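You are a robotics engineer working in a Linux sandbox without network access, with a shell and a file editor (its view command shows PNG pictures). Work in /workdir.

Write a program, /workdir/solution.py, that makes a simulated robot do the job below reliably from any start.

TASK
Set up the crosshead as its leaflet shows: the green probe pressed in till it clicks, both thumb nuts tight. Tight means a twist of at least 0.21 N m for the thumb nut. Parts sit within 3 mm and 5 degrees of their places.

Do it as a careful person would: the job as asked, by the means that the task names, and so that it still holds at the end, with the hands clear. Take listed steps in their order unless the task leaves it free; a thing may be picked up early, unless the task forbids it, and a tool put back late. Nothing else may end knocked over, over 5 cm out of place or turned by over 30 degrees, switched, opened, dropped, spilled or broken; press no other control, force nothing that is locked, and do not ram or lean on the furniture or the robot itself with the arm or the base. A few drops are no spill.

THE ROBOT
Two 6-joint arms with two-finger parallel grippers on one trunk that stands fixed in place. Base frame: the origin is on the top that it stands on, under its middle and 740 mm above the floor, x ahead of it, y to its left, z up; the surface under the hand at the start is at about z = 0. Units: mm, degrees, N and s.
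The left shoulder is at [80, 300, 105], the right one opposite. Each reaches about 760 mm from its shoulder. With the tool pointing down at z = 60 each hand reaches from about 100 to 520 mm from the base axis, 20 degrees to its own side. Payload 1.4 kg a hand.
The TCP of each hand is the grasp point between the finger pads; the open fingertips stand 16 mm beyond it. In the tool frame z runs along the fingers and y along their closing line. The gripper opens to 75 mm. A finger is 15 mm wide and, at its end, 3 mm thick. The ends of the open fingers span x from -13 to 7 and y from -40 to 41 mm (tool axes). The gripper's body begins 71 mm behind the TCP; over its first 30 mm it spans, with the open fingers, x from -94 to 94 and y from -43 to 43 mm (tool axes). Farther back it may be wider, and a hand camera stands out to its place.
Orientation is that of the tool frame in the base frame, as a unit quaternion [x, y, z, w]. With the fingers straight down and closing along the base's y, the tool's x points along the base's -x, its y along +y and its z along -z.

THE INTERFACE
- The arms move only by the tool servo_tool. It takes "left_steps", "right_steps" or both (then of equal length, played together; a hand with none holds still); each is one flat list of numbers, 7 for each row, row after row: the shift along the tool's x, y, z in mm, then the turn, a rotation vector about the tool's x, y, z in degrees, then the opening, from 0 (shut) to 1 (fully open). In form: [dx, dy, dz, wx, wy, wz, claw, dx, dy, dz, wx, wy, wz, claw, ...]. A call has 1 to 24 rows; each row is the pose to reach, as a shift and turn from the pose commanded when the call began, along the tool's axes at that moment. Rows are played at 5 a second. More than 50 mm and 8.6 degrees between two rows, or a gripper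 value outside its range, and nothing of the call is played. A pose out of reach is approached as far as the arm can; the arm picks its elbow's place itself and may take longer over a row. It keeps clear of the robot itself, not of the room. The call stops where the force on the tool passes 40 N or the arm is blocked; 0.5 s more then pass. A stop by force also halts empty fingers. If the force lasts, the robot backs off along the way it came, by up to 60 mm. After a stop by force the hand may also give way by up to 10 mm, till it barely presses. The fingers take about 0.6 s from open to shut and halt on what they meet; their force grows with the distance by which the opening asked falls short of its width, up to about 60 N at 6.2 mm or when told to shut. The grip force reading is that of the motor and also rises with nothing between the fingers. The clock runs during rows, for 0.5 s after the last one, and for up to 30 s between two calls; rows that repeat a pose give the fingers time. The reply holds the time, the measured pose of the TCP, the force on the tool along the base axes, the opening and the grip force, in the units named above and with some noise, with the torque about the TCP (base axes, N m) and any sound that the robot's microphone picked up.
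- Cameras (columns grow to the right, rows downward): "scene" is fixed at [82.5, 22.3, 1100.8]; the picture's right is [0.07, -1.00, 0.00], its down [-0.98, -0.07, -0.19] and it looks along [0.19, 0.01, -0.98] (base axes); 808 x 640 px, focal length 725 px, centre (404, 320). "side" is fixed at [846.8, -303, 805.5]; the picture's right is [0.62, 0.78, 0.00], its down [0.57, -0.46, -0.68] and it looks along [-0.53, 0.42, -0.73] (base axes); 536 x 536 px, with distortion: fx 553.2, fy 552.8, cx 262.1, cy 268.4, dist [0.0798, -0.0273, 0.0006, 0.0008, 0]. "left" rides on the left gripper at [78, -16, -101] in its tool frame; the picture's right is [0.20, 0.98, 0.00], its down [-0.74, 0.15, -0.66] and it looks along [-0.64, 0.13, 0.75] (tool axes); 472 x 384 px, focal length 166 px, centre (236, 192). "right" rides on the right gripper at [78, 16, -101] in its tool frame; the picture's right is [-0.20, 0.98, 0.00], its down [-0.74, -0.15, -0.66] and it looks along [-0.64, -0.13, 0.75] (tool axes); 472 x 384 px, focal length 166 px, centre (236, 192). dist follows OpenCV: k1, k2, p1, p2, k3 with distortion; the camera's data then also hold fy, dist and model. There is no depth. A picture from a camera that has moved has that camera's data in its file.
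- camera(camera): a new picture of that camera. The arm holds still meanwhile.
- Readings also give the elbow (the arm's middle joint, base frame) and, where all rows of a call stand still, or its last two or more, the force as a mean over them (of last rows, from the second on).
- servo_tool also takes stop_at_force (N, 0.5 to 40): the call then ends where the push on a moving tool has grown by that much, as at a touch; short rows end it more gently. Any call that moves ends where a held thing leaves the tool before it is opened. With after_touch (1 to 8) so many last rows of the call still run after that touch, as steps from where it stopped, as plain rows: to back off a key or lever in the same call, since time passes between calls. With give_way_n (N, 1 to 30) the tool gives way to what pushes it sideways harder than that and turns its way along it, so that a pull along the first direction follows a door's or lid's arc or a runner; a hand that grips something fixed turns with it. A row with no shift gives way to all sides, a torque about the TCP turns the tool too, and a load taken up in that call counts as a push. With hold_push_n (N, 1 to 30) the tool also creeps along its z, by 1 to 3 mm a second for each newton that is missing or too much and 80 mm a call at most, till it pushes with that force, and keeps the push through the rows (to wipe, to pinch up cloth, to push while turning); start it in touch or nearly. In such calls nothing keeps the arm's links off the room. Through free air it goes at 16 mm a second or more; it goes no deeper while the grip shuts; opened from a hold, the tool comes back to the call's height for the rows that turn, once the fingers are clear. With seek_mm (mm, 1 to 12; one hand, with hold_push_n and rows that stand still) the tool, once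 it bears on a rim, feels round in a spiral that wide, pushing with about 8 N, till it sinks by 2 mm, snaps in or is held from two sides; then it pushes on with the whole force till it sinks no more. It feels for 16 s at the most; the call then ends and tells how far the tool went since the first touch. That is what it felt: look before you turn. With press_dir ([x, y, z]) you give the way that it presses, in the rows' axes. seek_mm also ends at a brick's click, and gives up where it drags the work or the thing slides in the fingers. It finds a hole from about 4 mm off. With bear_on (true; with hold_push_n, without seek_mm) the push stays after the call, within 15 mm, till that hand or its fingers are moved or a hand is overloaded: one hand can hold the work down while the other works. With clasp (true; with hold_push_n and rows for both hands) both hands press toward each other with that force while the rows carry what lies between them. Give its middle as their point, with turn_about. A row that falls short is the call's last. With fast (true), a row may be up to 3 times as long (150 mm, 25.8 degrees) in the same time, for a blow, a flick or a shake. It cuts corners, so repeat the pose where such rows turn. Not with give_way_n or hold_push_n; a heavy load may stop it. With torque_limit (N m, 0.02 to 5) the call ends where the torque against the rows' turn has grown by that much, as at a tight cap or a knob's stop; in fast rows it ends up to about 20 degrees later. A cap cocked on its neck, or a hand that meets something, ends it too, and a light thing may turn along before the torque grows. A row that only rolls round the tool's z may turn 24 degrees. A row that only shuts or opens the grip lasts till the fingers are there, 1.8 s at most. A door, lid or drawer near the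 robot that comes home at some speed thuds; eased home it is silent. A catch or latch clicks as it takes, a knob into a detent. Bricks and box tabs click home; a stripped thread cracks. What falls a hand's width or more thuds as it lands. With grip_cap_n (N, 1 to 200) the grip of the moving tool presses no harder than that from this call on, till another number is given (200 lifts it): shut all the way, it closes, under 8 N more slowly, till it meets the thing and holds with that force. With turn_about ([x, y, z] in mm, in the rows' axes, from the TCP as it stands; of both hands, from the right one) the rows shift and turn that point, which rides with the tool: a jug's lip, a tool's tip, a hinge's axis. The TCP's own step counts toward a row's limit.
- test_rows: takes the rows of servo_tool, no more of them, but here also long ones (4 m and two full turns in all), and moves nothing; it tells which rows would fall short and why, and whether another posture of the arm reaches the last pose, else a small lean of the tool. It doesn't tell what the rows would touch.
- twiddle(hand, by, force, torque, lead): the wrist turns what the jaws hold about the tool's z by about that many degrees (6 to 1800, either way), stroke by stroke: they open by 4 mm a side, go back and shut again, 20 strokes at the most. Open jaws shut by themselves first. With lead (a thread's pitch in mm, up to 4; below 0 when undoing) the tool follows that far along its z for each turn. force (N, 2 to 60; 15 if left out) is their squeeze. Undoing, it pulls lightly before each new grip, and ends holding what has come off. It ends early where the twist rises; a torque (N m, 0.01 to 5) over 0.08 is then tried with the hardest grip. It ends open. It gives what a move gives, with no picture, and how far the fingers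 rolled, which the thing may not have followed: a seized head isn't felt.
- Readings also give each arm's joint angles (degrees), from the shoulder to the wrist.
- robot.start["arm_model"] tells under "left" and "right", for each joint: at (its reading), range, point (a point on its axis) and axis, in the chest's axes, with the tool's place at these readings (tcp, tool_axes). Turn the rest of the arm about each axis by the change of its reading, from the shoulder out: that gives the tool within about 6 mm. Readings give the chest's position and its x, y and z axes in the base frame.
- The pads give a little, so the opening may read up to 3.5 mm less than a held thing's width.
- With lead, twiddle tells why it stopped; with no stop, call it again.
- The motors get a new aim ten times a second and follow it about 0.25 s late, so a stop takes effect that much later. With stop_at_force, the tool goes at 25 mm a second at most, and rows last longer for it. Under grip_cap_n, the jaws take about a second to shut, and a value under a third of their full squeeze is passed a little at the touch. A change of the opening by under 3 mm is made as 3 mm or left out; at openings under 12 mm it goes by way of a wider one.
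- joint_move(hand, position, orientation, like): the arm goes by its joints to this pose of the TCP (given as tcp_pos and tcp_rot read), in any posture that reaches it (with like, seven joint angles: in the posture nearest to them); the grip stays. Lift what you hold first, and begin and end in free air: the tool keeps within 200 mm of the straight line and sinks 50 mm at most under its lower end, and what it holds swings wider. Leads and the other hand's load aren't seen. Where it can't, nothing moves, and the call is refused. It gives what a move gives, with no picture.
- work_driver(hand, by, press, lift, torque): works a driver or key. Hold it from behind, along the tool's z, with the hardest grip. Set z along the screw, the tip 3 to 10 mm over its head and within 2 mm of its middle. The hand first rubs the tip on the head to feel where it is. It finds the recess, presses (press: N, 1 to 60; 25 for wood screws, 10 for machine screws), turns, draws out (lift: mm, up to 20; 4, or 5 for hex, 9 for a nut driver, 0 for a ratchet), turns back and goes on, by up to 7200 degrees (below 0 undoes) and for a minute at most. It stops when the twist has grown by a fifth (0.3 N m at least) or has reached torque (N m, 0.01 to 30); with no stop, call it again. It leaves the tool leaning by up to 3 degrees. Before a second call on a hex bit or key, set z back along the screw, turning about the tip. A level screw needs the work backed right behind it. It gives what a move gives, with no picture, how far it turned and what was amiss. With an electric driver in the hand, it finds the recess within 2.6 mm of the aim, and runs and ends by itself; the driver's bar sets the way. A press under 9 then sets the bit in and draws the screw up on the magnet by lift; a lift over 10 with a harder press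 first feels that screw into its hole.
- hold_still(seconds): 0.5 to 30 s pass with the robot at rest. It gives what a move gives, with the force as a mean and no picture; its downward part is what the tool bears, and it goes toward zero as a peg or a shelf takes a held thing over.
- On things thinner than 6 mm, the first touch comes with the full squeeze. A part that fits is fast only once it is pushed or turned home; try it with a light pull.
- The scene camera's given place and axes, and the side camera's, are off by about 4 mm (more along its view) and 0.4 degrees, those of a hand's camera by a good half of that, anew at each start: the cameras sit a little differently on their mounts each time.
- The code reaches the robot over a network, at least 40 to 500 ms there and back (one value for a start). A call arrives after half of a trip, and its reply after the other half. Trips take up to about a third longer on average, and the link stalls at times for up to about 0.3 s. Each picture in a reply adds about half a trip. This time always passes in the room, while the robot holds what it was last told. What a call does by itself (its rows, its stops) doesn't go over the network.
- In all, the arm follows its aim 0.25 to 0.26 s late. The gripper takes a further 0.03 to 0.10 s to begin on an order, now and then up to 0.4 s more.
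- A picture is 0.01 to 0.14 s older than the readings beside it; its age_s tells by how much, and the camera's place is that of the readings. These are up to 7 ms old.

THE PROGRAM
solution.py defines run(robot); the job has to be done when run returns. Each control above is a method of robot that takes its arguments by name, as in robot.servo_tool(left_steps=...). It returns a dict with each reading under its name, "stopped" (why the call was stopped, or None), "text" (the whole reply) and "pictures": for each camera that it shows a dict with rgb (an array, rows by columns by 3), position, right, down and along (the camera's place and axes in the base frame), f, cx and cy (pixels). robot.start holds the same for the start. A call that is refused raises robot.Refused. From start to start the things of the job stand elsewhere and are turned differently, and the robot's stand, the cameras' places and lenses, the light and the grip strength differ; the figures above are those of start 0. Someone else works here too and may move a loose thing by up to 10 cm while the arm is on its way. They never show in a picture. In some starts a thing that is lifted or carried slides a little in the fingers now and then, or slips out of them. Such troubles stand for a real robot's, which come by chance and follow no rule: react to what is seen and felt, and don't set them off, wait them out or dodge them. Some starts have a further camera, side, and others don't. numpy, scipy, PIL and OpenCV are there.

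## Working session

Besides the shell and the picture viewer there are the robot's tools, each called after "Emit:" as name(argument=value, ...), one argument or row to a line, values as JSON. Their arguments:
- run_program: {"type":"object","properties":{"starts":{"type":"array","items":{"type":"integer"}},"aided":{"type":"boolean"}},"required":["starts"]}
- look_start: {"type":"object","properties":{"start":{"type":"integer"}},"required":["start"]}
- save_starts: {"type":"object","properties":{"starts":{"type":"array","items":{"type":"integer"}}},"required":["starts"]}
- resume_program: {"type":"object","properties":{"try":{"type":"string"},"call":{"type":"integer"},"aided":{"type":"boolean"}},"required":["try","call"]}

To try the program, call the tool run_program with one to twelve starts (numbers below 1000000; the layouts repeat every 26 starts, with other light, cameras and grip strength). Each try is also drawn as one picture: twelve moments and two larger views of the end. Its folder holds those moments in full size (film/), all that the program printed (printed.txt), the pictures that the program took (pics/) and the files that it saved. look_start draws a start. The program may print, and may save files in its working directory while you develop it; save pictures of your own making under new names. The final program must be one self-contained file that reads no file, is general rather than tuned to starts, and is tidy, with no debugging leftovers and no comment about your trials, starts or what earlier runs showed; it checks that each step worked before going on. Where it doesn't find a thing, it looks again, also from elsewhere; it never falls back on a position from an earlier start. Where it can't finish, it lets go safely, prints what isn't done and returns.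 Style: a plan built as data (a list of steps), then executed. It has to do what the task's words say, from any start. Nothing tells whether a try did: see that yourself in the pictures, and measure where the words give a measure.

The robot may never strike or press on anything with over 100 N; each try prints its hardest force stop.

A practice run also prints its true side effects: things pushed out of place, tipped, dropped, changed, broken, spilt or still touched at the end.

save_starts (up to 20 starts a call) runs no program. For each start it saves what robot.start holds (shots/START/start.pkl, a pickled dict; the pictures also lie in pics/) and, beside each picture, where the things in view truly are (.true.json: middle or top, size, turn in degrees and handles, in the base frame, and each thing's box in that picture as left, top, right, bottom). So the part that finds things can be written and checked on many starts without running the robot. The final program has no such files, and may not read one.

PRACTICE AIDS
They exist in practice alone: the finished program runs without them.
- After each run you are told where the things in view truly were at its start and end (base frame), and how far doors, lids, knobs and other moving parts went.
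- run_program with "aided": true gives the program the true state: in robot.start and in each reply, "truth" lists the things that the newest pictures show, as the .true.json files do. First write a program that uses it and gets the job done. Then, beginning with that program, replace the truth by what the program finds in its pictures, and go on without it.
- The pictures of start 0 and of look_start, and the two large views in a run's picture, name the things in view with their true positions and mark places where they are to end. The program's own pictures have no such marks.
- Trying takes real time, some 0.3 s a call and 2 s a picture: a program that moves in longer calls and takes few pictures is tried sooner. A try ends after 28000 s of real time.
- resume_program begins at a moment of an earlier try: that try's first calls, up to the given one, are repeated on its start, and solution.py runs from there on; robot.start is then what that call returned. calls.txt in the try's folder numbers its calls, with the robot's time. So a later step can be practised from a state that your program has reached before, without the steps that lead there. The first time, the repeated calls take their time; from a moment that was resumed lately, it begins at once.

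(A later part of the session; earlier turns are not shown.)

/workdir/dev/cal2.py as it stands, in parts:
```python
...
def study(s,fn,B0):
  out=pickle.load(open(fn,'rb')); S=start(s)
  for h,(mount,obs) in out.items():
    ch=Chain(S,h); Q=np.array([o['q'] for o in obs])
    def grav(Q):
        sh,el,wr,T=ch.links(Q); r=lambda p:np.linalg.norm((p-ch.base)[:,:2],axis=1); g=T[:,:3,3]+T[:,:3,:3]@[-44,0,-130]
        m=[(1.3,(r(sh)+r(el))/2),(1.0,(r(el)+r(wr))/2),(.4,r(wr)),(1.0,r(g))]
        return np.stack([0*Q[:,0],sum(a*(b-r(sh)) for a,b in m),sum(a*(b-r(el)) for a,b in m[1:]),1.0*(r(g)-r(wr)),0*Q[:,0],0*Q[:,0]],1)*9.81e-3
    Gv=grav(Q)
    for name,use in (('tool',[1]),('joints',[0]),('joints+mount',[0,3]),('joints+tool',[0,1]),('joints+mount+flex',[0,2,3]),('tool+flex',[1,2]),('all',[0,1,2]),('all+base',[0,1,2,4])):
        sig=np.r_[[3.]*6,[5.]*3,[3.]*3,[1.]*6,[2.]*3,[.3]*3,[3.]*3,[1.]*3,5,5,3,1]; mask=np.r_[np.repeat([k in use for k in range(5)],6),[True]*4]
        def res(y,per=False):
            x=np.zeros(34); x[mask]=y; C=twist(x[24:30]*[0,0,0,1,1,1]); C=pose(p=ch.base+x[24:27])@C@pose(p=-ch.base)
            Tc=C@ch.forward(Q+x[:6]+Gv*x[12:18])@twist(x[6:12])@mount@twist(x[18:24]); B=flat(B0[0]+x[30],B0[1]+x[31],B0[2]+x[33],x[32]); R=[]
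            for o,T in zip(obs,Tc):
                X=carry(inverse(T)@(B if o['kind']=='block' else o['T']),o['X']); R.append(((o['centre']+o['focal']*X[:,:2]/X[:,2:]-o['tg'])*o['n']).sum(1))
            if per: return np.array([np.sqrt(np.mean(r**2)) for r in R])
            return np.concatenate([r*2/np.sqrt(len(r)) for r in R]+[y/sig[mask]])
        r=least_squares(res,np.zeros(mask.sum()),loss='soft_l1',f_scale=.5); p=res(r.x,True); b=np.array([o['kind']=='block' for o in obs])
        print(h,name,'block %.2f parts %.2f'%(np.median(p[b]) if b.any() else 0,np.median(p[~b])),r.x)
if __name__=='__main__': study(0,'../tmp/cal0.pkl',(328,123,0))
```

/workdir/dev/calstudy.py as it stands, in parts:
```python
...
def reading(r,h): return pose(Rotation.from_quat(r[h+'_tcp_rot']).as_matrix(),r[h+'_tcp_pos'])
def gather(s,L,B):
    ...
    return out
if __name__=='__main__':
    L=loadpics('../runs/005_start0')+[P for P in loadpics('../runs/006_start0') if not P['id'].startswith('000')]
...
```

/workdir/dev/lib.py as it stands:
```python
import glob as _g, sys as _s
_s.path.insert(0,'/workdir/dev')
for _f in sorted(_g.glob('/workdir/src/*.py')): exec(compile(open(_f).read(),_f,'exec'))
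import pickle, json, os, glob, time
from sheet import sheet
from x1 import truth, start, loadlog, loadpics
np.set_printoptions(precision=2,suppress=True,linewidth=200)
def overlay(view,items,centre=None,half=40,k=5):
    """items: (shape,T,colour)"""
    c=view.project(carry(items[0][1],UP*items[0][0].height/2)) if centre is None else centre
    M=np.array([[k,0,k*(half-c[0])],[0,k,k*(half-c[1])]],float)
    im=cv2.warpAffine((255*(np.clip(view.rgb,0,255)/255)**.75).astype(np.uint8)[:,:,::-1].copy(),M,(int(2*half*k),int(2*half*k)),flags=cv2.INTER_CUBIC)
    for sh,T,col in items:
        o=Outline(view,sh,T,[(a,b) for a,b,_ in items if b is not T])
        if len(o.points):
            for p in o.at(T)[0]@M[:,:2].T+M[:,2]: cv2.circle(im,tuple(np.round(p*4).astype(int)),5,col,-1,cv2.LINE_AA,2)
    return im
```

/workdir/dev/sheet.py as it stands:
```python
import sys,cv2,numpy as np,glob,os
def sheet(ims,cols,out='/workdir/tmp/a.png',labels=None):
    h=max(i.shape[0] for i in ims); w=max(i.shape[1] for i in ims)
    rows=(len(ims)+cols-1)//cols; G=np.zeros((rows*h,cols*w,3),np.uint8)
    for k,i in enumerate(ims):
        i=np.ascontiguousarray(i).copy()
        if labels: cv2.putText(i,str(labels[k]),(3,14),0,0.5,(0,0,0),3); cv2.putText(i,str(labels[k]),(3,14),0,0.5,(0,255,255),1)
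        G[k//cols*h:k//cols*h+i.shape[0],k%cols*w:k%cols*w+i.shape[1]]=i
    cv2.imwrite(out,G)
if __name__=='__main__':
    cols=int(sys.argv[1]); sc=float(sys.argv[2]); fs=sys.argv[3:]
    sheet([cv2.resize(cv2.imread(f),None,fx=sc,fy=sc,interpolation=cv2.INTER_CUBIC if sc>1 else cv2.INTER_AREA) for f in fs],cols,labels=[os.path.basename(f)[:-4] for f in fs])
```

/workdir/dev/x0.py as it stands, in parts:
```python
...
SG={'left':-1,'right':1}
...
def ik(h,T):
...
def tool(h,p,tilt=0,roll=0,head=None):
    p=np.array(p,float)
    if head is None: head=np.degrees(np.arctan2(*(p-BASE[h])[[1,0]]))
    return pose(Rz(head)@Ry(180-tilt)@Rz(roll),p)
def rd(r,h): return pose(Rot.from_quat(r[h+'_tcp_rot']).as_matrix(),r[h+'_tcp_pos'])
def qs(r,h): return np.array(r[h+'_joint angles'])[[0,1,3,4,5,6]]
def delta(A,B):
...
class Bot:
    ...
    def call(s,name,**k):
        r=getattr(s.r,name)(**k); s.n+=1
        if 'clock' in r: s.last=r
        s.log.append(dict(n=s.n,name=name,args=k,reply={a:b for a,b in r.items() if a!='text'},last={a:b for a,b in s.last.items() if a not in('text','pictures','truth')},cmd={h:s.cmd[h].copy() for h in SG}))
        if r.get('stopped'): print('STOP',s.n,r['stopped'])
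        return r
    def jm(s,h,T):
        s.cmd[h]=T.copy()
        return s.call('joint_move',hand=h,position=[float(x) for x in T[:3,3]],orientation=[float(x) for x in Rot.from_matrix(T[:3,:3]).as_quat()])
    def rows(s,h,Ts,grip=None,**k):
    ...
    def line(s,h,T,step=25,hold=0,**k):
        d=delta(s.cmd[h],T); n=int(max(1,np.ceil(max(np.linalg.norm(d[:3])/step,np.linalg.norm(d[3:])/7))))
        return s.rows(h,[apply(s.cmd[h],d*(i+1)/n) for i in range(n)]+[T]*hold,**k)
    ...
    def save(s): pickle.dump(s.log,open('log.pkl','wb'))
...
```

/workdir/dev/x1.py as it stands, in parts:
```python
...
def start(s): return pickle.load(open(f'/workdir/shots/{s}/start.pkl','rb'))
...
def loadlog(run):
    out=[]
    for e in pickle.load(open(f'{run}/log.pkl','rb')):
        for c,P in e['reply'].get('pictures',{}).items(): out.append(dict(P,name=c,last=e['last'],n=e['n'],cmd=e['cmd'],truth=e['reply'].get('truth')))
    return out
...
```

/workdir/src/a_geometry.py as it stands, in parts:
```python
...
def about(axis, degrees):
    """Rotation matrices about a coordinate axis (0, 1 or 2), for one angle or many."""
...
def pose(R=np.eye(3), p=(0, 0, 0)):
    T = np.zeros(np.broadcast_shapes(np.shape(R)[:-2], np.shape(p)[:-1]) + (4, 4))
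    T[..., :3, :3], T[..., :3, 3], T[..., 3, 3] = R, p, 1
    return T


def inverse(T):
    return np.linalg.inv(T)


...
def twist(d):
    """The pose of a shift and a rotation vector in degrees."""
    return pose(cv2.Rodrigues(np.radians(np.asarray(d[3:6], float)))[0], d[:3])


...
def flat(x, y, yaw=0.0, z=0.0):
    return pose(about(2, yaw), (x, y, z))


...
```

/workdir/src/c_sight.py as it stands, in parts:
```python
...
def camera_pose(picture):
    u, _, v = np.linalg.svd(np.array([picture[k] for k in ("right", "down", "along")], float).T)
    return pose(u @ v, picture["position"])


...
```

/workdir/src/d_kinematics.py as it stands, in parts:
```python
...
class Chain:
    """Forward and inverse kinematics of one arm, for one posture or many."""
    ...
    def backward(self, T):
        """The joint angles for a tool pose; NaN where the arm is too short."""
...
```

Emit:
run_program(
  starts=[16,22],
  aided=true,
)

```text
start 16: the program ran to its end; ended at 1005 s after 392 calls; force stops 0; side effects: none; picture: runs/008_start16/film.png
truly, at the start (base frame, mm): flow sleeve middle [273.0, 301.0, 20.0], turned -73.0 degrees; brass guider middle [347.0, 344.0, 22.0], turned 81.0 degrees; melt ring middle [456.0, 112.0, 8.0], turned 178.0 degrees; die carrier middle [213.0, 389.0, 11.0], turned 49.0 degrees; nosed die middle [492.0, 238.0, 13.0], turned 168.0 degrees; clamp plate middle [100.0, 3.0, 5.0], turned -107.0 degrees; thrust collar middle [430.0, 253.0, 5.0], turned -86.0 degrees; thrust collar middle [385.0, -94.0, 5.0], turned 69.0 degrees; cartridge heater middle [301.0, 32.0, 29.0], turned -76.0 degrees; cartridge heater middle [531.0, -179.0, 29.0], turned 66.0 degrees; cartridge heater middle [196.0, 22.0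, 29.0], turned 174.0 degrees; cartridge heater middle [474.0, 32.0, 29.0], turned -135.0 degrees; thumb nut middle [276.0, -103.0, 7.0], turned 67.0 degrees; thumb nut middle [288.0, -23.0, 7.0], turned 93.0 degrees; heat probe middle [470.0, -5.0, 45.0], turned -90.0 degrees; crosshead leaflet middle [678.0, 203.0, 133.0], turned -89.0 degrees
truly, at the end (base frame, mm): flow sleeve middle [273.0, 301.0, 20.0], turned -73.0 degrees; brass guider middle [347.0, 344.0, 22.0], turned 81.0 degrees; melt ring middle [456.0, 112.0, 8.0], turned 178.0 degrees; die carrier middle [213.0, 389.0, 11.0], turned 49.0 degrees; nosed die middle [492.0, 238.0, 13.0], turned 168.0 degrees; clamp plate middle [100.0, 3.0, 5.0], turned -107.0 degrees; thrust collar middle [430.0, 253.0, 5.0], turned -86.0 degrees; thrust collar middle [385.0, -94.0, 5.0], turned 69.0 degrees; cartridge heater middle [301.0, 32.0, 29.0], turned -76.0 degrees; cartridge heater middle [531.0, -179.0, 29.0], turned 66.0 degrees; cartridge heater middle [196.0, 22.0, 29.0], turned 174.0 degrees; cartridge heater middle [474.0, 32.0, 29.0], turned -135.0 degrees; thumb nut middle [276.0, -103.0, 7.0], turned 67.0 degrees; thumb nut middle [288.0, -23.0, 7.0], turned 93.0 degrees; heat probe middle [470.0, -5.0, 45.0], turned -90.0 degrees

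start 22: the program ran to its end; ended at 1027 s after 392 calls; force stops 0; side effects: none; picture: runs/008_start22/film.png
truly, at the start (base frame, mm): flow sleeve middle [400.0, 460.0, 20.0], turned -129.0 degrees; brass guider middle [377.0, 232.0, 22.0], turned 81.0 degrees; melt ring middle [506.0, 251.0, 8.0], turned -1.0 degrees; die carrier middle [431.0, 335.0, 11.0], turned -99.0 degrees; nosed die middle [475.0, 136.0, 13.0], turned -43.0 degrees; clamp plate middle [300.0, -104.0, 5.0], turned -96.0 degrees; thrust collar middle [400.0, -249.0, 5.0], turned 97.0 degrees; thrust collar middle [184.0, 188.0, 5.0], turned -47.0 degrees; cartridge heater middle [445.0, 221.0, 29.0], turned -89.0 degrees; cartridge heater middle [424.0, 35.0, 29.0], turned -171.0 degrees; cartridge heater middle [546.0, 38.0, 29.0], turned -173.0 degrees; cartridge heater middle [524.0, 130.0, 29.0], turned -151.0 degrees; thumb nut middle [261.0, -300.0, 7.0], turned 74.0 degrees; thumb nut middle [369.0, -58.0, 7.0], turned 153.0 degrees; heat probe middle [470.0, -5.0, 45.0], turned -90.0 degrees; die polish tin middle [680.0, -405.0, 18.0], turned -42.0 degrees
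truly, at the end (base frame, mm): flow sleeve middle [400.0, 460.0, 20.0], turned -129.0 degrees; brass guider middle [377.0, 232.0, 22.0], turned 81.0 degrees; melt ring middle [506.0, 251.0, 8.0], turned -1.0 degrees; die carrier middle [431.0, 335.0, 11.0], turned -99.0 degrees; nosed die middle [475.0, 136.0, 13.0], turned -43.0 degrees; clamp plate middle [300.0, -104.0, 5.0], turned -96.0 degrees; thrust collar middle [400.0, -249.0, 5.0], turned 97.0 degrees; thrust collar middle [184.0, 188.0, 5.0], turned -47.0 degrees; cartridge heater middle [445.0, 221.0, 29.0], turned -89.0 degrees; cartridge heater middle [424.0, 35.0, 29.0], turned -171.0 degrees; cartridge heater middle [546.0, 38.0, 29.0], turned -173.0 degrees; cartridge heater middle [524.0, 130.0, 29.0], turned -151.0 degrees; thumb nut middle [261.0, -300.0, 7.0], turned 74.0 degrees; thumb nut middle [369.0, -58.0, 7.0], turned 153.0 degrees; heat probe middle [470.0, -5.0, 45.0], turned -90.0 degrees
```

```bash
cd /workdir/dev; cat > cal3.py <<'E'
from calstudy import *
import sys
s=int(sys.argv[1]); L=loadlog(f'../runs/008_start{s}')
for P in L: P['id']=P['n']
for h in ('left','right'):
    M=np.array([inverse(reading(P['last'],h))@camera_pose(P) for P in L if P['name']==h]); print(h,M[:,:3,3].mean(0),M[:,:3,3].std(0))
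out=gather(s,L,flat(328,123)); pickle.dump(out,open(f'../tmp/cal{s}.pkl','wb')); print({h:(len(o[1]),sum(x['kind']=='block' for x in o[1])) for h,o in out.items()})
E
export OMP_NUM_THREADS=1 OPENBLAS_NUM_THREADS=1; (python3 cal3.py 16 > ../tmp/o1 &  python3 cal3.py 22 > ../tmp/o2; wait); cat ../tmp/o1 ../tmp/o2
cat > cal4.py <<'E'
from lib import *
import sys
def links(ch,q,dl):
    q=q.T; turn=about(2,ch.sign*q[0]); sh=ch.base+(20+dl[0])*turn[...,0]; el=sh+(264+dl[1])*(turn@about(1,q[1]))[...,2]; wr=el+turn@about(1,q[1]+q[2])@(FOREARM*(1+dl[2]/252))
    p=turn@about(1,q[1]+q[2]+q[3]); R=p@about(0,ch.sign*(q[4]-90))@about(2,ch.sign*q[5]); return pose(R,wr+(74+dl[3])*p[...,2]+R@HAND+dl[4]*p[...,0]+dl[5]*p[...,1])
GR=['joint','tool','flex','mount','base','len','lash']
def study(s,fn,B0,run,sets):
  out=pickle.load(open(fn,'rb')); S=start(s); log=pickle.load(open(run+'/log.pkl','rb'))
  for h,(mount,obs) in out.items():
    ch=Chain(S,h); Q=np.array([o['q'] for o in obs])
    sg={e['n']:np.tanh((ch.backward(e['cmd'][h])-np.array(e['last'][h+'_joint angles'])[MOVING_JOINTS])/.15) for e in log}; Sg=np.array([sg[o['id']] for o in obs])
    sh,el,wr,T=ch.links(Q); r=lambda p:np.linalg.norm((p-ch.base)[:,:2],axis=1); g=T[:,:3,3]+T[:,:3,:3]@[-44,0,-130]
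    m=[(1.3,(r(sh)+r(el))/2),(1.0,(r(el)+r(wr))/2),(.4,r(wr)),(1.0,r(g))]
    Gv=np.stack([0*Q[:,0],sum(a*(b-r(sh)) for a,b in m),sum(a*(b-r(el)) for a,b in m[1:]),1.0*(r(g)-r(wr)),np.sin(np.radians(Q[:,4]-90))*40,0*Q[:,0]],1)*9.81e-3
    X=np.vstack([o['X'] for o in obs]); idx=np.concatenate([np.full(len(o['X']),i) for i,o in enumerate(obs)]); tg=np.vstack([o['tg'] for o in obs]); nn=np.vstack([o['n'] for o in obs]); cnt=np.bincount(idx)
    b=np.array([o['kind']=='block' for o in obs]); OT=np.array([o.get('T',np.eye(4)) for o in obs])
    for name in sets:
        use=[GR.index(k) for k in name.split('+')]
        sig=np.r_[[3.]*6,[5.]*3,[3.]*3,[1.]*6,[2.]*3,[.3]*3,[5.]*3,[1.]*3,[3.]*6,[.5]*6,5,5,3,1]; mask=np.r_[np.repeat([k in use for k in range(7)],6),[True]*4]
        def res(y,per=False):
            x=np.zeros(46); x[mask]=y; C=twist(x[24:30]*[0,0,0,1,1,1]); C=pose(p=ch.base+x[24:27])@C@pose(p=-ch.base)
            Tc=C@links(ch,Q+x[:6]+Gv*x[12:18]+Sg*x[36:42],x[30:36])@twist(x[6:12])@mount@twist(x[18:24]); O=OT.copy(); O[b]=flat(B0[0]+x[42],B0[1]+x[43],B0[2]+x[45],x[44])
            M=(inverse(Tc)@O)[idx]; Y=np.einsum('nij,nj->ni',M[:,:3,:3],X)+M[:,:3,3]; e=((obs[0]['centre']+obs[0]['focal']*Y[:,:2]/Y[:,2:]-tg)*nn).sum(1)
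            if per: return np.sqrt(np.bincount(idx,e*e)/cnt)
            return np.r_[e*2/np.sqrt(cnt[idx]),y/sig[mask]]
        r_=least_squares(res,np.zeros(mask.sum()),loss='soft_l1',f_scale=.2,max_nfev=25); p=res(r_.x,True)
        print(s,h,name,'block %.2f parts %.2f'%(np.median(p[b]) if b.any() else 0,np.median(p[~b])),' | '.join(' '.join('%.1f'%v if abs(v)>.95 else '%.2f'%v for v in r_.x[i:i+6]) for i in range(0,len(r_.x),6)))
if __name__=='__main__':
    s=int(sys.argv[1]); study(s,f'../tmp/cal{s}.pkl',(328,123,0),f'../runs/008_start{s}',sys.argv[2:])
E
A="joint+tool joint+tool+flex joint+tool+base joint+tool+len joint+tool+lash joint+tool+base+flex+len+lash"
(python3 cal4.py 16 $A > ../tmp/o1 &  python3 cal4.py 22 $A > ../tmp/o2; wait); cat ../tmp/o1 ../tmp/o2
```

```text
left [  78.22  -16.3  -100.64] [0.19 0.23 0.14]
right [  78.29   16.91 -100.19] [0.63 0.37 0.27]
{'left': (81, 17), 'right': (51, 7)}
left [  78.13  -16.04 -100.65] [0.19 0.22 0.17]
right [ 77.79  15.34 -99.84] [0.9  0.65 0.36]
{'left': (71, 17), 'right': (50, 7)}
16 left joint+tool block 0.78 parts 2.48 -1.2 0.83 -1.2 2.0 -1.7 0.06 | 1.3 -0.33 3.7 0.18 -0.08 0.02 | -3.0 0.71 0.92 0.81
16 left joint+tool+flex block 0.83 parts 2.14 -1.0 0.64 -0.60 1.0 -1.4 0.13 | 1.9 -0.02 1.6 0.22 0.40 -0.12 | 0.00 -0.01 0.01 0.58 4.3 -0.00 | -4.0 1.3 1.7 0.78
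16 left joint+tool+base block 0.47 parts 0.54 -0.36 1.0 -0.46 1.9 -1.8 0.19 | 0.01 -0.33 0.77 -0.02 -0.13 -0.10 | 5.6 3.2 -4.6 -0.20 -1.1 0.03 | -3.0 2.0 1.9 -0.01
16 left joint+tool+len block 0.91 parts 2.00 -1.0 0.19 0.22 1.5 -2.3 0.22 | 3.3 -1.8 10.8 -0.48 -0.14 0.04 | 7.9 -2.5 -1.8 -13.2 -1.6 5.0 | -3.7 0.91 1.3 0.73
16 left joint+tool+lash block 0.68 parts 2.11 -1.1 0.90 -1.4 2.1 -1.6 0.09 | 1.0 -0.08 3.9 0.18 0.01 -0.07 | -0.15 0.03 0.02 -0.13 -0.08 -0.44 | -2.4 0.30 1.2 0.91
16 left joint+tool+base+flex+len+lash block 0.42 parts 0.47 -0.32 0.81 -0.28 1.5 -1.8 0.24 | -0.50 -0.34 0.85 -0.07 0.14 -0.13 | 0.00 0.01 -0.00 0.22 -0.00 -0.00 | 5.6 3.2 -4.5 -0.19 -1.0 0.03 | -0.44 -0.22 0.71 -0.62 1.7 0.44 | -0.05 -0.03 0.01 0.03 0.03 -0.01 | -3.1 2.2 1.8 0.02
16 right joint+tool block 0.72 parts 1.00 -0.46 0.49 -0.79 1.1 0.07 -3.9 | 0.27 -2.3 -0.26 -0.28 0.39 -0.42 | -2.9 2.4 3.3 -0.14
16 right joint+tool+flex block 0.73 parts 0.81 -0.34 2.0 -0.94 1.0 0.11 -3.8 | 1.9 -3.1 -3.5 -0.26 0.46 -0.40 | 0.00 -0.12 -0.04 -0.34 4.0 -0.00 | -2.7 2.7 3.1 -0.23
16 right joint+tool+base block 0.51 parts 0.59 -0.07 -0.27 -0.40 1.7 0.10 -3.7 | 0.71 -1.7 0.57 0.11 0.02 -0.44 | 5.3 3.0 -0.49 -0.34 0.14 -0.01 | -2.4 2.7 1.6 -0.05
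16 right joint+tool+len block 0.57 parts 0.85 -0.21 0.19 -0.39 1.6 -0.16 -3.7 | 3.2 -2.6 5.0 0.11 0.02 -0.40 | 5.0 1.7 2.7 -5.4 1.8 -2.0 | -2.8 2.8 2.6 -0.25
16 right joint+tool+lash block 0.62 parts 0.83 -0.49 0.94 -1.1 1.4 0.04 -4.1 | -0.24 -2.0 -0.86 -0.35 0.21 -0.42 | -0.16 -0.05 0.00 -0.08 -0.17 -0.16 | -3.3 2.1 3.0 -0.05
16 right joint+tool+base+flex+len+lash block 0.34 parts 0.47 -0.22 -0.29 -0.10 1.4 0.09 -3.8 | -0.45 -1.3 -0.47 0.12 0.08 -0.47 | 0.00 0.05 0.01 0.32 0.16 -0.00 | 4.1 3.4 -0.89 -0.00 -0.23 -0.02 | 0.64 -1.0 1.0 0.07 1.1 -0.09 | -0.09 -0.02 -0.01 -0.01 -0.11 -0.10 | -2.4 2.2 1.3 -0.10
22 left joint+tool block 0.54 parts 1.18 -0.70 0.28 -0.88 1.4 -1.6 -0.85 | 2.2 0.21 -0.37 -0.05 0.37 0.62 | -3.4 1.2 1.8 0.29
22 left joint+tool+flex block 0.51 parts 1.05 -0.68 -0.22 -0.08 0.46 -1.5 -0.86 | 1.9 0.29 -1.1 -0.05 0.82 0.57 | -0.00 0.03 -0.01 0.37 2.5 0.00 | -3.3 1.3 1.3 0.28
22 left joint+tool+base block 0.39 parts 0.59 -0.46 0.55 -0.01 1.0 -1.5 -0.90 | 2.1 0.37 -2.7 0.04 -0.06 0.54 | 3.4 -0.66 0.40 0.31 -0.44 0.04 | -2.8 1.7 1.8 0.07
22 left joint+tool+len block 0.52 parts 0.98 -0.68 0.49 0.01 0.69 -1.4 -0.90 | 3.3 0.26 4.0 -0.02 0.25 0.60 | -0.04 0.26 -0.48 -8.3 -3.6 -0.23 | -3.2 1.2 2.0 0.31
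22 left joint+tool+lash block 0.45 parts 1.00 -0.68 0.61 -0.61 1.0 -1.5 -0.77 | 1.5 0.01 -1.9 -0.15 0.21 0.76 | -0.20 -0.12 -0.09 -0.12 -0.08 -0.34 | -2.8 0.81 1.7 0.37
22 left joint+tool+base+flex+len+lash block 0.34 parts 0.50 -0.45 0.11 0.19 0.75 -1.4 -0.93 | 1.5 0.50 -1.1 0.09 0.14 0.49 | 0.00 0.02 0.01 -0.01 0.01 0.00 | 3.0 -0.27 -2.0 0.21 -0.41 0.04 | -0.02 -0.26 0.67 -3.0 0.11 -0.20 | -0.08 -0.03 -0.01 -0.02 -0.05 -0.09 | -2.7 1.7 1.4 0.10
22 right joint+tool block 0.62 parts 0.75 -0.20 0.35 -0.08 0.10 -1.0 -0.08 | 2.9 -0.74 -2.0 0.08 -0.35 0.10 | -1.4 2.4 2.8 -0.25
22 right joint+tool+flex block 0.58 parts 0.68 -0.20 -0.02 0.43 -0.45 -1.0 -0.08 | 2.3 -0.86 -3.7 0.03 -0.03 0.11 | -0.00 0.04 0.02 -0.11 1.2 -0.00 | -1.3 2.4 2.5 -0.26
22 right joint+tool+base block 0.44 parts 0.60 -0.26 0.91 0.40 -0.55 -1.1 -0.09 | 2.3 -0.92 -0.91 -0.00 0.07 0.11 | -2.4 -0.18 0.18 -0.11 -1.3 -0.03 | -1.7 3.2 0.56 0.00
22 right joint+tool+len block 0.61 parts 0.68 -0.16 0.41 0.14 -0.26 -1.0 -0.07 | 2.5 -0.79 -1.4 0.05 -0.15 0.11 | -2.4 -1.0 -0.11 -2.3 -2.0 -0.46 | -1.6 2.1 3.0 -0.22
22 right joint+tool+lash block 0.52 parts 0.72 -0.26 0.35 0.01 0.02 -1.0 -0.12 | 2.5 -0.83 -2.6 0.03 -0.22 0.07 | -0.10 0.04 0.01 -0.01 -0.02 -0.00 | -1.6 2.0 3.3 -0.25
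22 right joint+tool+base+flex+len+lash block 0.35 parts 0.53 -0.25 -0.18 1.0 -0.69 -1.2 -0.10 | 1.5 -0.90 -4.4 -0.04 0.27 0.09 | -0.00 0.06 -0.00 -0.09 2.0 -0.00 | -2.2 0.37 -2.6 -0.35 -1.2 -0.03 | 0.56 -0.35 -0.51 0.80 -1.3 -0.74 | -0.08 -0.02 -0.03 -0.03 -0.11 -0.04 | -2.4 2.5 1.0 0.06
```

```bash
cd /workdir
cat > solution.py <<'E'
import sys; sys.path.insert(0,'/workdir/dev')
from x1 import *
def run(robot):
    b=Bot(robot); h='right'; f=open('out.txt','w')
    def sh(tag):
        r=b.last; print(tag,'dp',np.array(r[h+'_tcp_pos'])-b.cmd[h][:3,3],'dq',qs(r,h)-ik(h,b.cmd[h]),'F',r[h+'_contact_force'],r.get(h+'_mean force'),'z',r[h+'_tcp_pos'][2],r['stopped'],file=f)
    T=tool(h,[330,-400,100],10); b.jm(h,T); sh('jm')
    robot.hold_still(seconds=1); b.call('hold_still',seconds=1); sh('hold2'); b.call('hold_still',seconds=6); sh('hold8')
    for ax in (0,1,2):
        for d in (1,1,1,1,-1,-1,-1,-1,-1,-1):
            T=T.copy(); T[ax,3]+=d; b.rows(h,[T,T]); sh(f'ax{ax} {d}')
    b.line(h,tool(h,[330,-400,30],10),grip=0,hold=2); sh('low')
    for z in (24,21,18,15,12,9,6,0,-6,-12):
        b.rows(h,[tool(h,[330,-400,z],10)]*3); sh(f'z{z}')
        if b.last['stopped']: break
    b.line(h,tool(h,[330,-400,60],10),hold=2); sh('up')
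    b.line(h,tool(h,[330,-400,0],10),step=4,stop_at_force=6); sh('touch'); print(b.last['text'],file=f)
    b.call('hold_still',seconds=1); sh('hold')
    b.call('servo_tool',right_steps=[0,0,-30,0,0,0,0]*3); sh('up30')
    b.save()
E
```

```text
(no output)
```

Emit:
run_program(
  starts=[16],
)

```text
start 16: the program ran to its end; ended at 61 s after 49 calls; force stops 0; side effects: none; picture: runs/009_start16/film.png
truly, at the start (base frame, mm): flow sleeve middle [273.0, 301.0, 20.0], turned -73.0 degrees; brass guider middle [347.0, 344.0, 22.0], turned 81.0 degrees; melt ring middle [456.0, 112.0, 8.0], turned 178.0 degrees; die carrier middle [213.0, 389.0, 11.0], turned 49.0 degrees; nosed die middle [492.0, 238.0, 13.0], turned 168.0 degrees; clamp plate middle [100.0, 3.0, 5.0], turned -107.0 degrees; thrust collar middle [430.0, 253.0, 5.0], turned -86.0 degrees; thrust collar middle [385.0, -94.0, 5.0], turned 69.0 degrees; cartridge heater middle [301.0, 32.0, 29.0], turned -76.0 degrees; cartridge heater middle [531.0, -179.0, 29.0], turned 66.0 degrees; cartridge heater middle [196.0, 22.0, 29.0], turned 174.0 degrees; cartridge heater middle [474.0, 32.0, 29.0], turned -135.0 degrees; thumb nut middle [276.0, -103.0, 7.0], turned 67.0 degrees; thumb nut middle [288.0, -23.0, 7.0], turned 93.0 degrees; heat probe middle [470.0, -5.0, 45.0], turned -90.0 degrees; crosshead leaflet middle [678.0, 203.0, 133.0], turned -89.0 degrees
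truly, at the end (base frame, mm): flow sleeve middle [273.0, 301.0, 20.0], turned -73.0 degrees; brass guider middle [347.0, 344.0, 22.0], turned 81.0 degrees; melt ring middle [456.0, 112.0, 8.0], turned 178.0 degrees; die carrier middle [213.0, 389.0, 11.0], turned 49.0 degrees; nosed die middle [492.0, 238.0, 13.0], turned 168.0 degrees; clamp plate middle [100.0, 3.0, 5.0], turned -107.0 degrees; thrust collar middle [430.0, 253.0, 5.0], turned -86.0 degrees; thrust collar middle [385.0, -94.0, 5.0], turned 69.0 degrees; cartridge heater middle [301.0, 32.0, 29.0], turned -76.0 degrees; cartridge heater middle [531.0, -179.0, 29.0], turned 66.0 degrees; cartridge heater middle [196.0, 22.0, 29.0], turned 174.0 degrees; cartridge heater middle [474.0, 32.0, 29.0], turned -135.0 degrees; thumb nut middle [276.0, -103.0, 7.0], turned 67.0 degrees; thumb nut middle [288.0, -23.0, 7.0], turned 93.0 degrees; heat probe middle [470.0, -5.0, 45.0], turned -90.0 degrees; crosshead leaflet middle [678.0, 203.0, 133.0], turned -89.0 degrees
STOP 46 stopped in row 14 (right hand): the force on the tool changed by as much as was asked; the commanded pose now lies on the row's line, as far along as the tool got
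```

```bash
cd /workdir; grep -v -E "^(left_|chest|right_(el|joint|tcp|wr|wi|fi))" runs/009_start16/out.txt | cut -c1-170; cd dev; python3 - <<'E'
from x1 import *
for s in (16,22):
    log=pickle.load(open(f'../runs/008_start{s}/log.pkl','rb'))
    for h in SG:
        E=[];D=[]
        for a,b in zip(log,log[1:]):
            if b['name']=='servo_tool' and h+'_steps' in b['args']:
                E.append(qs(b['last'],h)-ik(h,b['cmd'][h])); D.append(ik(h,b['cmd'][h])-ik(h,a['cmd'][h]))
        E=np.array(E);D=np.array(D)
        print(s,h,'lag',[round(float(np.median((-E*np.sign(D))[np.abs(D[:,j])>3,j])),2) for j in range(6)],'mean',E.mean(0),'sd',E.std(0))
E
```

```text
jm dp [ 0.7  0.4 -0.5] dq [ 0.22  0.48 -0.42  0.33  0.1  -0.  ] F [2.8, -0.9, 1.1] None z 99.5 None
hold2 dp [ 0.4  0.4 -0.7] dq [ 0.22  0.48 -0.42  0.33  0.1  -0.  ] F [0.9, -0.6, 1.1] [1.24, -0.3, 0.42] z 99.3 None
hold8 dp [ 0.3  0.4 -0.8] dq [ 0.22  0.48 -0.32  0.33  0.1  -0.  ] F [0.9, -0.1, -0.1] [1.1, -0.41, 0.4] z 99.2 None
ax0 1 dp [-0.8  0.4 -0.8] dq [ 0.16  0.28 -0.1   0.32  0.09 -0.06] F [0.7, 0.2, -0.1] None z 99.2 None
ax0 1 dp [-1.2  0.7 -0.9] dq [ 0.19  0.08  0.12  0.2   0.08 -0.13] F [0.4, -0.5, 0.5] None z 99.1 None
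ax0 1 dp [-2.   0.9 -0.9] dq [ 0.13 -0.02  0.34  0.18  0.07 -0.19] F [0.0, 0.5, -1.0] None z 99.1 None
ax0 1 dp [-2.3  0.9 -0.9] dq [ 0.06 -0.13  0.36  0.17  0.05 -0.26] F [-1.6, 0.0, -0.2] None z 99.1 None
ax0 -1 dp [-1.3  0.8 -0.8] dq [ 0.13  0.08  0.14  0.18  0.07 -0.19] F [0.1, 0.1, -0.2] None z 99.2 None
ax0 -1 dp [-0.4  0.7 -0.8] dq [ 0.19  0.28 -0.08  0.2   0.08 -0.13] F [0.2, -0.3, 0.9] None z 99.2 None
ax0 -1 dp [-0.2  0.9 -1.4] dq [ 0.16  0.48 -0.1   0.22  0.09 -0.06] F [-1.7, 1.3, -1.3] None z 98.6 None
ax0 -1 dp [ 0.8  0.7 -1.3] dq [ 0.22  0.58 -0.32  0.23  0.1  -0.  ] F [1.0, -0.4, 0.2] None z 98.7 None
ax0 -1 dp [ 0.7  0.3 -0.7] dq [ 0.19  0.59 -0.33  0.25  0.11 -0.03] F [1.9, 0.5, 0.1] None z 99.3 None
ax0 -1 dp [ 0.9  0.9 -0.6] dq [ 0.26  0.49 -0.35  0.26  0.12  0.03] F [1.6, -0.8, -0.2] None z 99.4 None
ax1 1 dp [ 0.2  0.8 -1.2] dq [ 0.18  0.37 -0.13  0.27  0.09 -0.05] F [0.8, -0.4, 0.8] None z 98.8 None
ax1 1 dp [ 0.3  0.2 -1.1] dq [ 0.1   0.44 -0.21  0.27  0.06 -0.22] F [1.1, -1.4, -0.1] None z 98.9 None
ax1 1 dp [-0.1 -0.1 -1. ] dq [ 0.02  0.41 -0.19  0.28  0.03 -0.2 ] F [0.4, -0.2, -0.2] None z 99.0 None
ax1 1 dp [-0.1  0.1 -0.7] dq [ 0.04  0.39 -0.27  0.28 -0.   -0.28] F [0.6, -0.8, -0.1] None z 99.3 None
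ax1 -1 dp [-0.1  0.3 -0.9] dq [ 0.12  0.31 -0.19  0.28  0.03 -0.1 ] F [-0.1, -0.9, 0.4] None z 99.1 None
ax1 -1 dp [-0.1  1.3 -0.9] dq [ 0.3   0.24 -0.11  0.27  0.06  0.08] F [0.2, -0.7, 0.2] None z 99.1 None
ax1 -1 dp [-0.4  1.5 -0.5] dq [ 0.28  0.17 -0.03  0.27  0.09  0.05] F [-0.3, 0.5, 0.1] None z 99.5 None
ax1 -1 dp [-0.8  1.1 -0.6] dq [0.16 0.09 0.05 0.26 0.12 0.03] F [-0.2, 0.4, -0.6] None z 99.4 None
ax1 -1 dp [-0.8  0.9 -0.3] dq [0.23 0.01 0.03 0.16 0.15 0.01] F [0.2, 0.5, -0.7] None z 99.7 None
ax1 -1 dp [-0.4  1.1  0.2] dq [ 0.31 -0.06  0.01  0.15  0.18  0.08] F [-0.4, 0.1, -0.1] None z 100.2 None
ax2 1 dp [-0.4  1.1 -0.7] dq [ 0.31 -0.04  0.22 -0.08  0.18  0.08] F [-0.4, 0.8, -0.5] None z 100.3 None
ax2 1 dp [ 0.3  0.7 -0.4] dq [ 0.21 -0.02  0.13 -0.1   0.18 -0.02] F [-0.7, 1.1, -1.8] None z 101.6 None
ax2 1 dp [ 0.3  1.1 -1.2] dq [ 0.31 -0.    0.33 -0.33  0.18 -0.02] F [-0.6, 0.5, -0.8] None z 101.8 None
ax2 1 dp [ 0.   0.9 -1.2] dq [ 0.31  0.01  0.24 -0.16  0.18 -0.02] F [-0.5, 0.5, -0.1] None z 102.8 None
ax2 -1 dp [-0.1  0.6 -0.3] dq [ 0.21 -0.    0.03  0.07  0.18 -0.02] F [0.3, 0.1, -0.2] None z 102.7 None
ax2 -1 dp [-0.2  0.5  0.5] dq [ 0.21 -0.02 -0.07  0.2   0.18 -0.02] F [0.6, 0.3, 0.0] None z 102.5 None
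ax2 -1 dp [0.5 0.5 1.5] dq [ 0.21 -0.04 -0.38  0.32  0.18 -0.02] F [0.8, -0.4, -1.0] None z 102.5 None
ax2 -1 dp [-0.2  0.6  1.2] dq [ 0.21 -0.06 -0.19  0.35  0.18 -0.12] F [2.5, 0.0, 0.8] None z 101.2 None
ax2 -1 dp [0.4 0.6 2.1] dq [ 0.21  0.02 -0.39  0.48  0.18 -0.02] F [-0.8, 0.2, 0.4] None z 101.1 None
ax2 -1 dp [-0.4  0.5  2.5] dq [ 0.21 -0.01 -0.5   0.7   0.18 -0.12] F [0.4, 0.2, 0.1] None z 100.5 None
low dp [ 0.5 -1.1  2.8] dq [-0.18 -0.29 -0.36  0.35 -0.1  -0.1 ] F [-0.2, 0.1, 0.5] [0.22, 0.02, 1.08] z 32.8 None
z24 dp [-0.2 -0.4  1.8] dq [-0.18 -0.3  -0.04  0.24 -0.1  -0.1 ] F [0.2, -0.1, 0.4] [-0.2, -0.51, 0.52] z 25.8 None
z21 dp [-0.7 -0.2  2.2] dq [-0.18 -0.46 -0.08  0.34 -0.1  -0.  ] F [0.6, -0.6, 0.7] [-0.28, -0.5, 0.73] z 23.2 None
z18 dp [-0.8 -0.3  1.7] dq [-0.18 -0.34 -0.    0.34 -0.1  -0.  ] F [-0.4, 0.1, 0.2] [-0.74, 0.45, 0.56] z 19.7 None
z15 dp [0.2 0.  1.7] dq [-0.08 -0.22 -0.12  0.14 -0.1   0.1 ] F [-0.8, -0.4, 0.8] [0.1, 0.03, 0.92] z 16.7 None
z12 dp [0.3 0.1 4.5] dq [-0.08 -0.51 -0.43  0.84 -0.1   0.1 ] F [-0.4, 0.2, 3.7] [-0.32, -0.4, 4.11] z 16.5 None
z9 dp [ 0.2 -0.1  7.3] dq [-0.08 -0.81 -0.83  1.54 -0.1   0.1 ] F [-0.9, -0.1, 5.9] [-1.06, 0.43, 6.36] z 16.3 None
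z6 dp [ 0.2 -0.2 10.2] dq [-0.08 -1.11 -1.23  2.14 -0.1   0.1 ] F [-0.8, -0.1, 7.1] [-0.65, -0.01, 8.31] z 16.2 None
z0 dp [ 0.1  0.1 15.7] dq [-0.08 -1.75 -1.9   3.55 -0.1   0.1 ] F [-0.8, -0.6, 13.1] [-0.57, -0.34, 13.88] z 15.7 None
z-6 dp [ 0.   0.1 21.4] dq [ 0.02 -2.42 -2.54  4.76 -0.1   0.1 ] F [-0.8, -0.8, 18.8] [-0.85, -0.08, 18.79] z 15.4 None
z-12 dp [-0.1  0.3 27. ] dq [ 0.02 -3.12 -3.25  6.08  0.    0.1 ] F [-1.3, -0.4, 21.0] [-0.81, -0.14, 22.12] z 15.0 None
up dp [ 0.  -0.5 -3.8] dq [-0.18  0.27  0.7  -0.87 -0.1   0.1 ] F [0.6, 0.1, 0.0] [-0.06, 0.33, -1.03] z 56.2 None
touch dp [ 0.2  0.2 16.7] dq [ 0.02 -1.65 -2.3   3.95  0.    0.2 ] F [-0.6, -0.3, 0.2] None z 16.7 stopped in row 14 (right hand): the force on the tool changed by as muc
clock: 58.0
right_contact_force: [-0.6, -0.3, 0.2]
right joints allow a turn about the tool's z of: [120.0, -120.0]
stopped in row 14 (right hand): the force on the tool changed by as much as was asked; the commanded pose now lies on the row's line, as far along as the tool got
hold dp [ 0.2  0.2 16.7] dq [ 0.02 -1.65 -2.3   3.95  0.    0.2 ] F [-0.7, -0.1, 0.1] [-0.4, -0.3, 0.14] z 16.7 None
up30 dp [-4.6  1.6 42. ] dq [-0.08 -4.55 -5.1   9.95 -0.1   0.1 ] F [-2.6, 0.1, -1.1] [0.23, -0.27, -1.28] z 42.0 None
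16 left lag [0.23, 0.25, 0.17, 0.3, 0.33, 0.29] mean [ 0.03  0.04 -0.01 -0.04 -0.    0.04] sd [0.28 0.31 0.33 0.31 0.32 0.29]
16 right lag [0.12, 0.23, 0.21, 0.33, 0.28, 0.2] mean [-0.04 -0.02  0.03 -0.02  0.02 -0.03] sd [0.19 0.32 0.36 0.36 0.29 0.24]
22 left lag [0.21, 0.24, 0.25, 0.21, 0.26, 0.24] mean [ 0.02  0.07 -0.06  0.01  0.01  0.06] sd [0.27 0.31 0.34 0.29 0.25 0.25]
22 right lag [0.17, 0.22, 0.18, 0.3, 0.27, 0.2] mean [ 0.01 -0.01  0.01  0.02  0.06  0.  ] sd [0.24 0.28 0.3  0.32 0.3  0.23]
```

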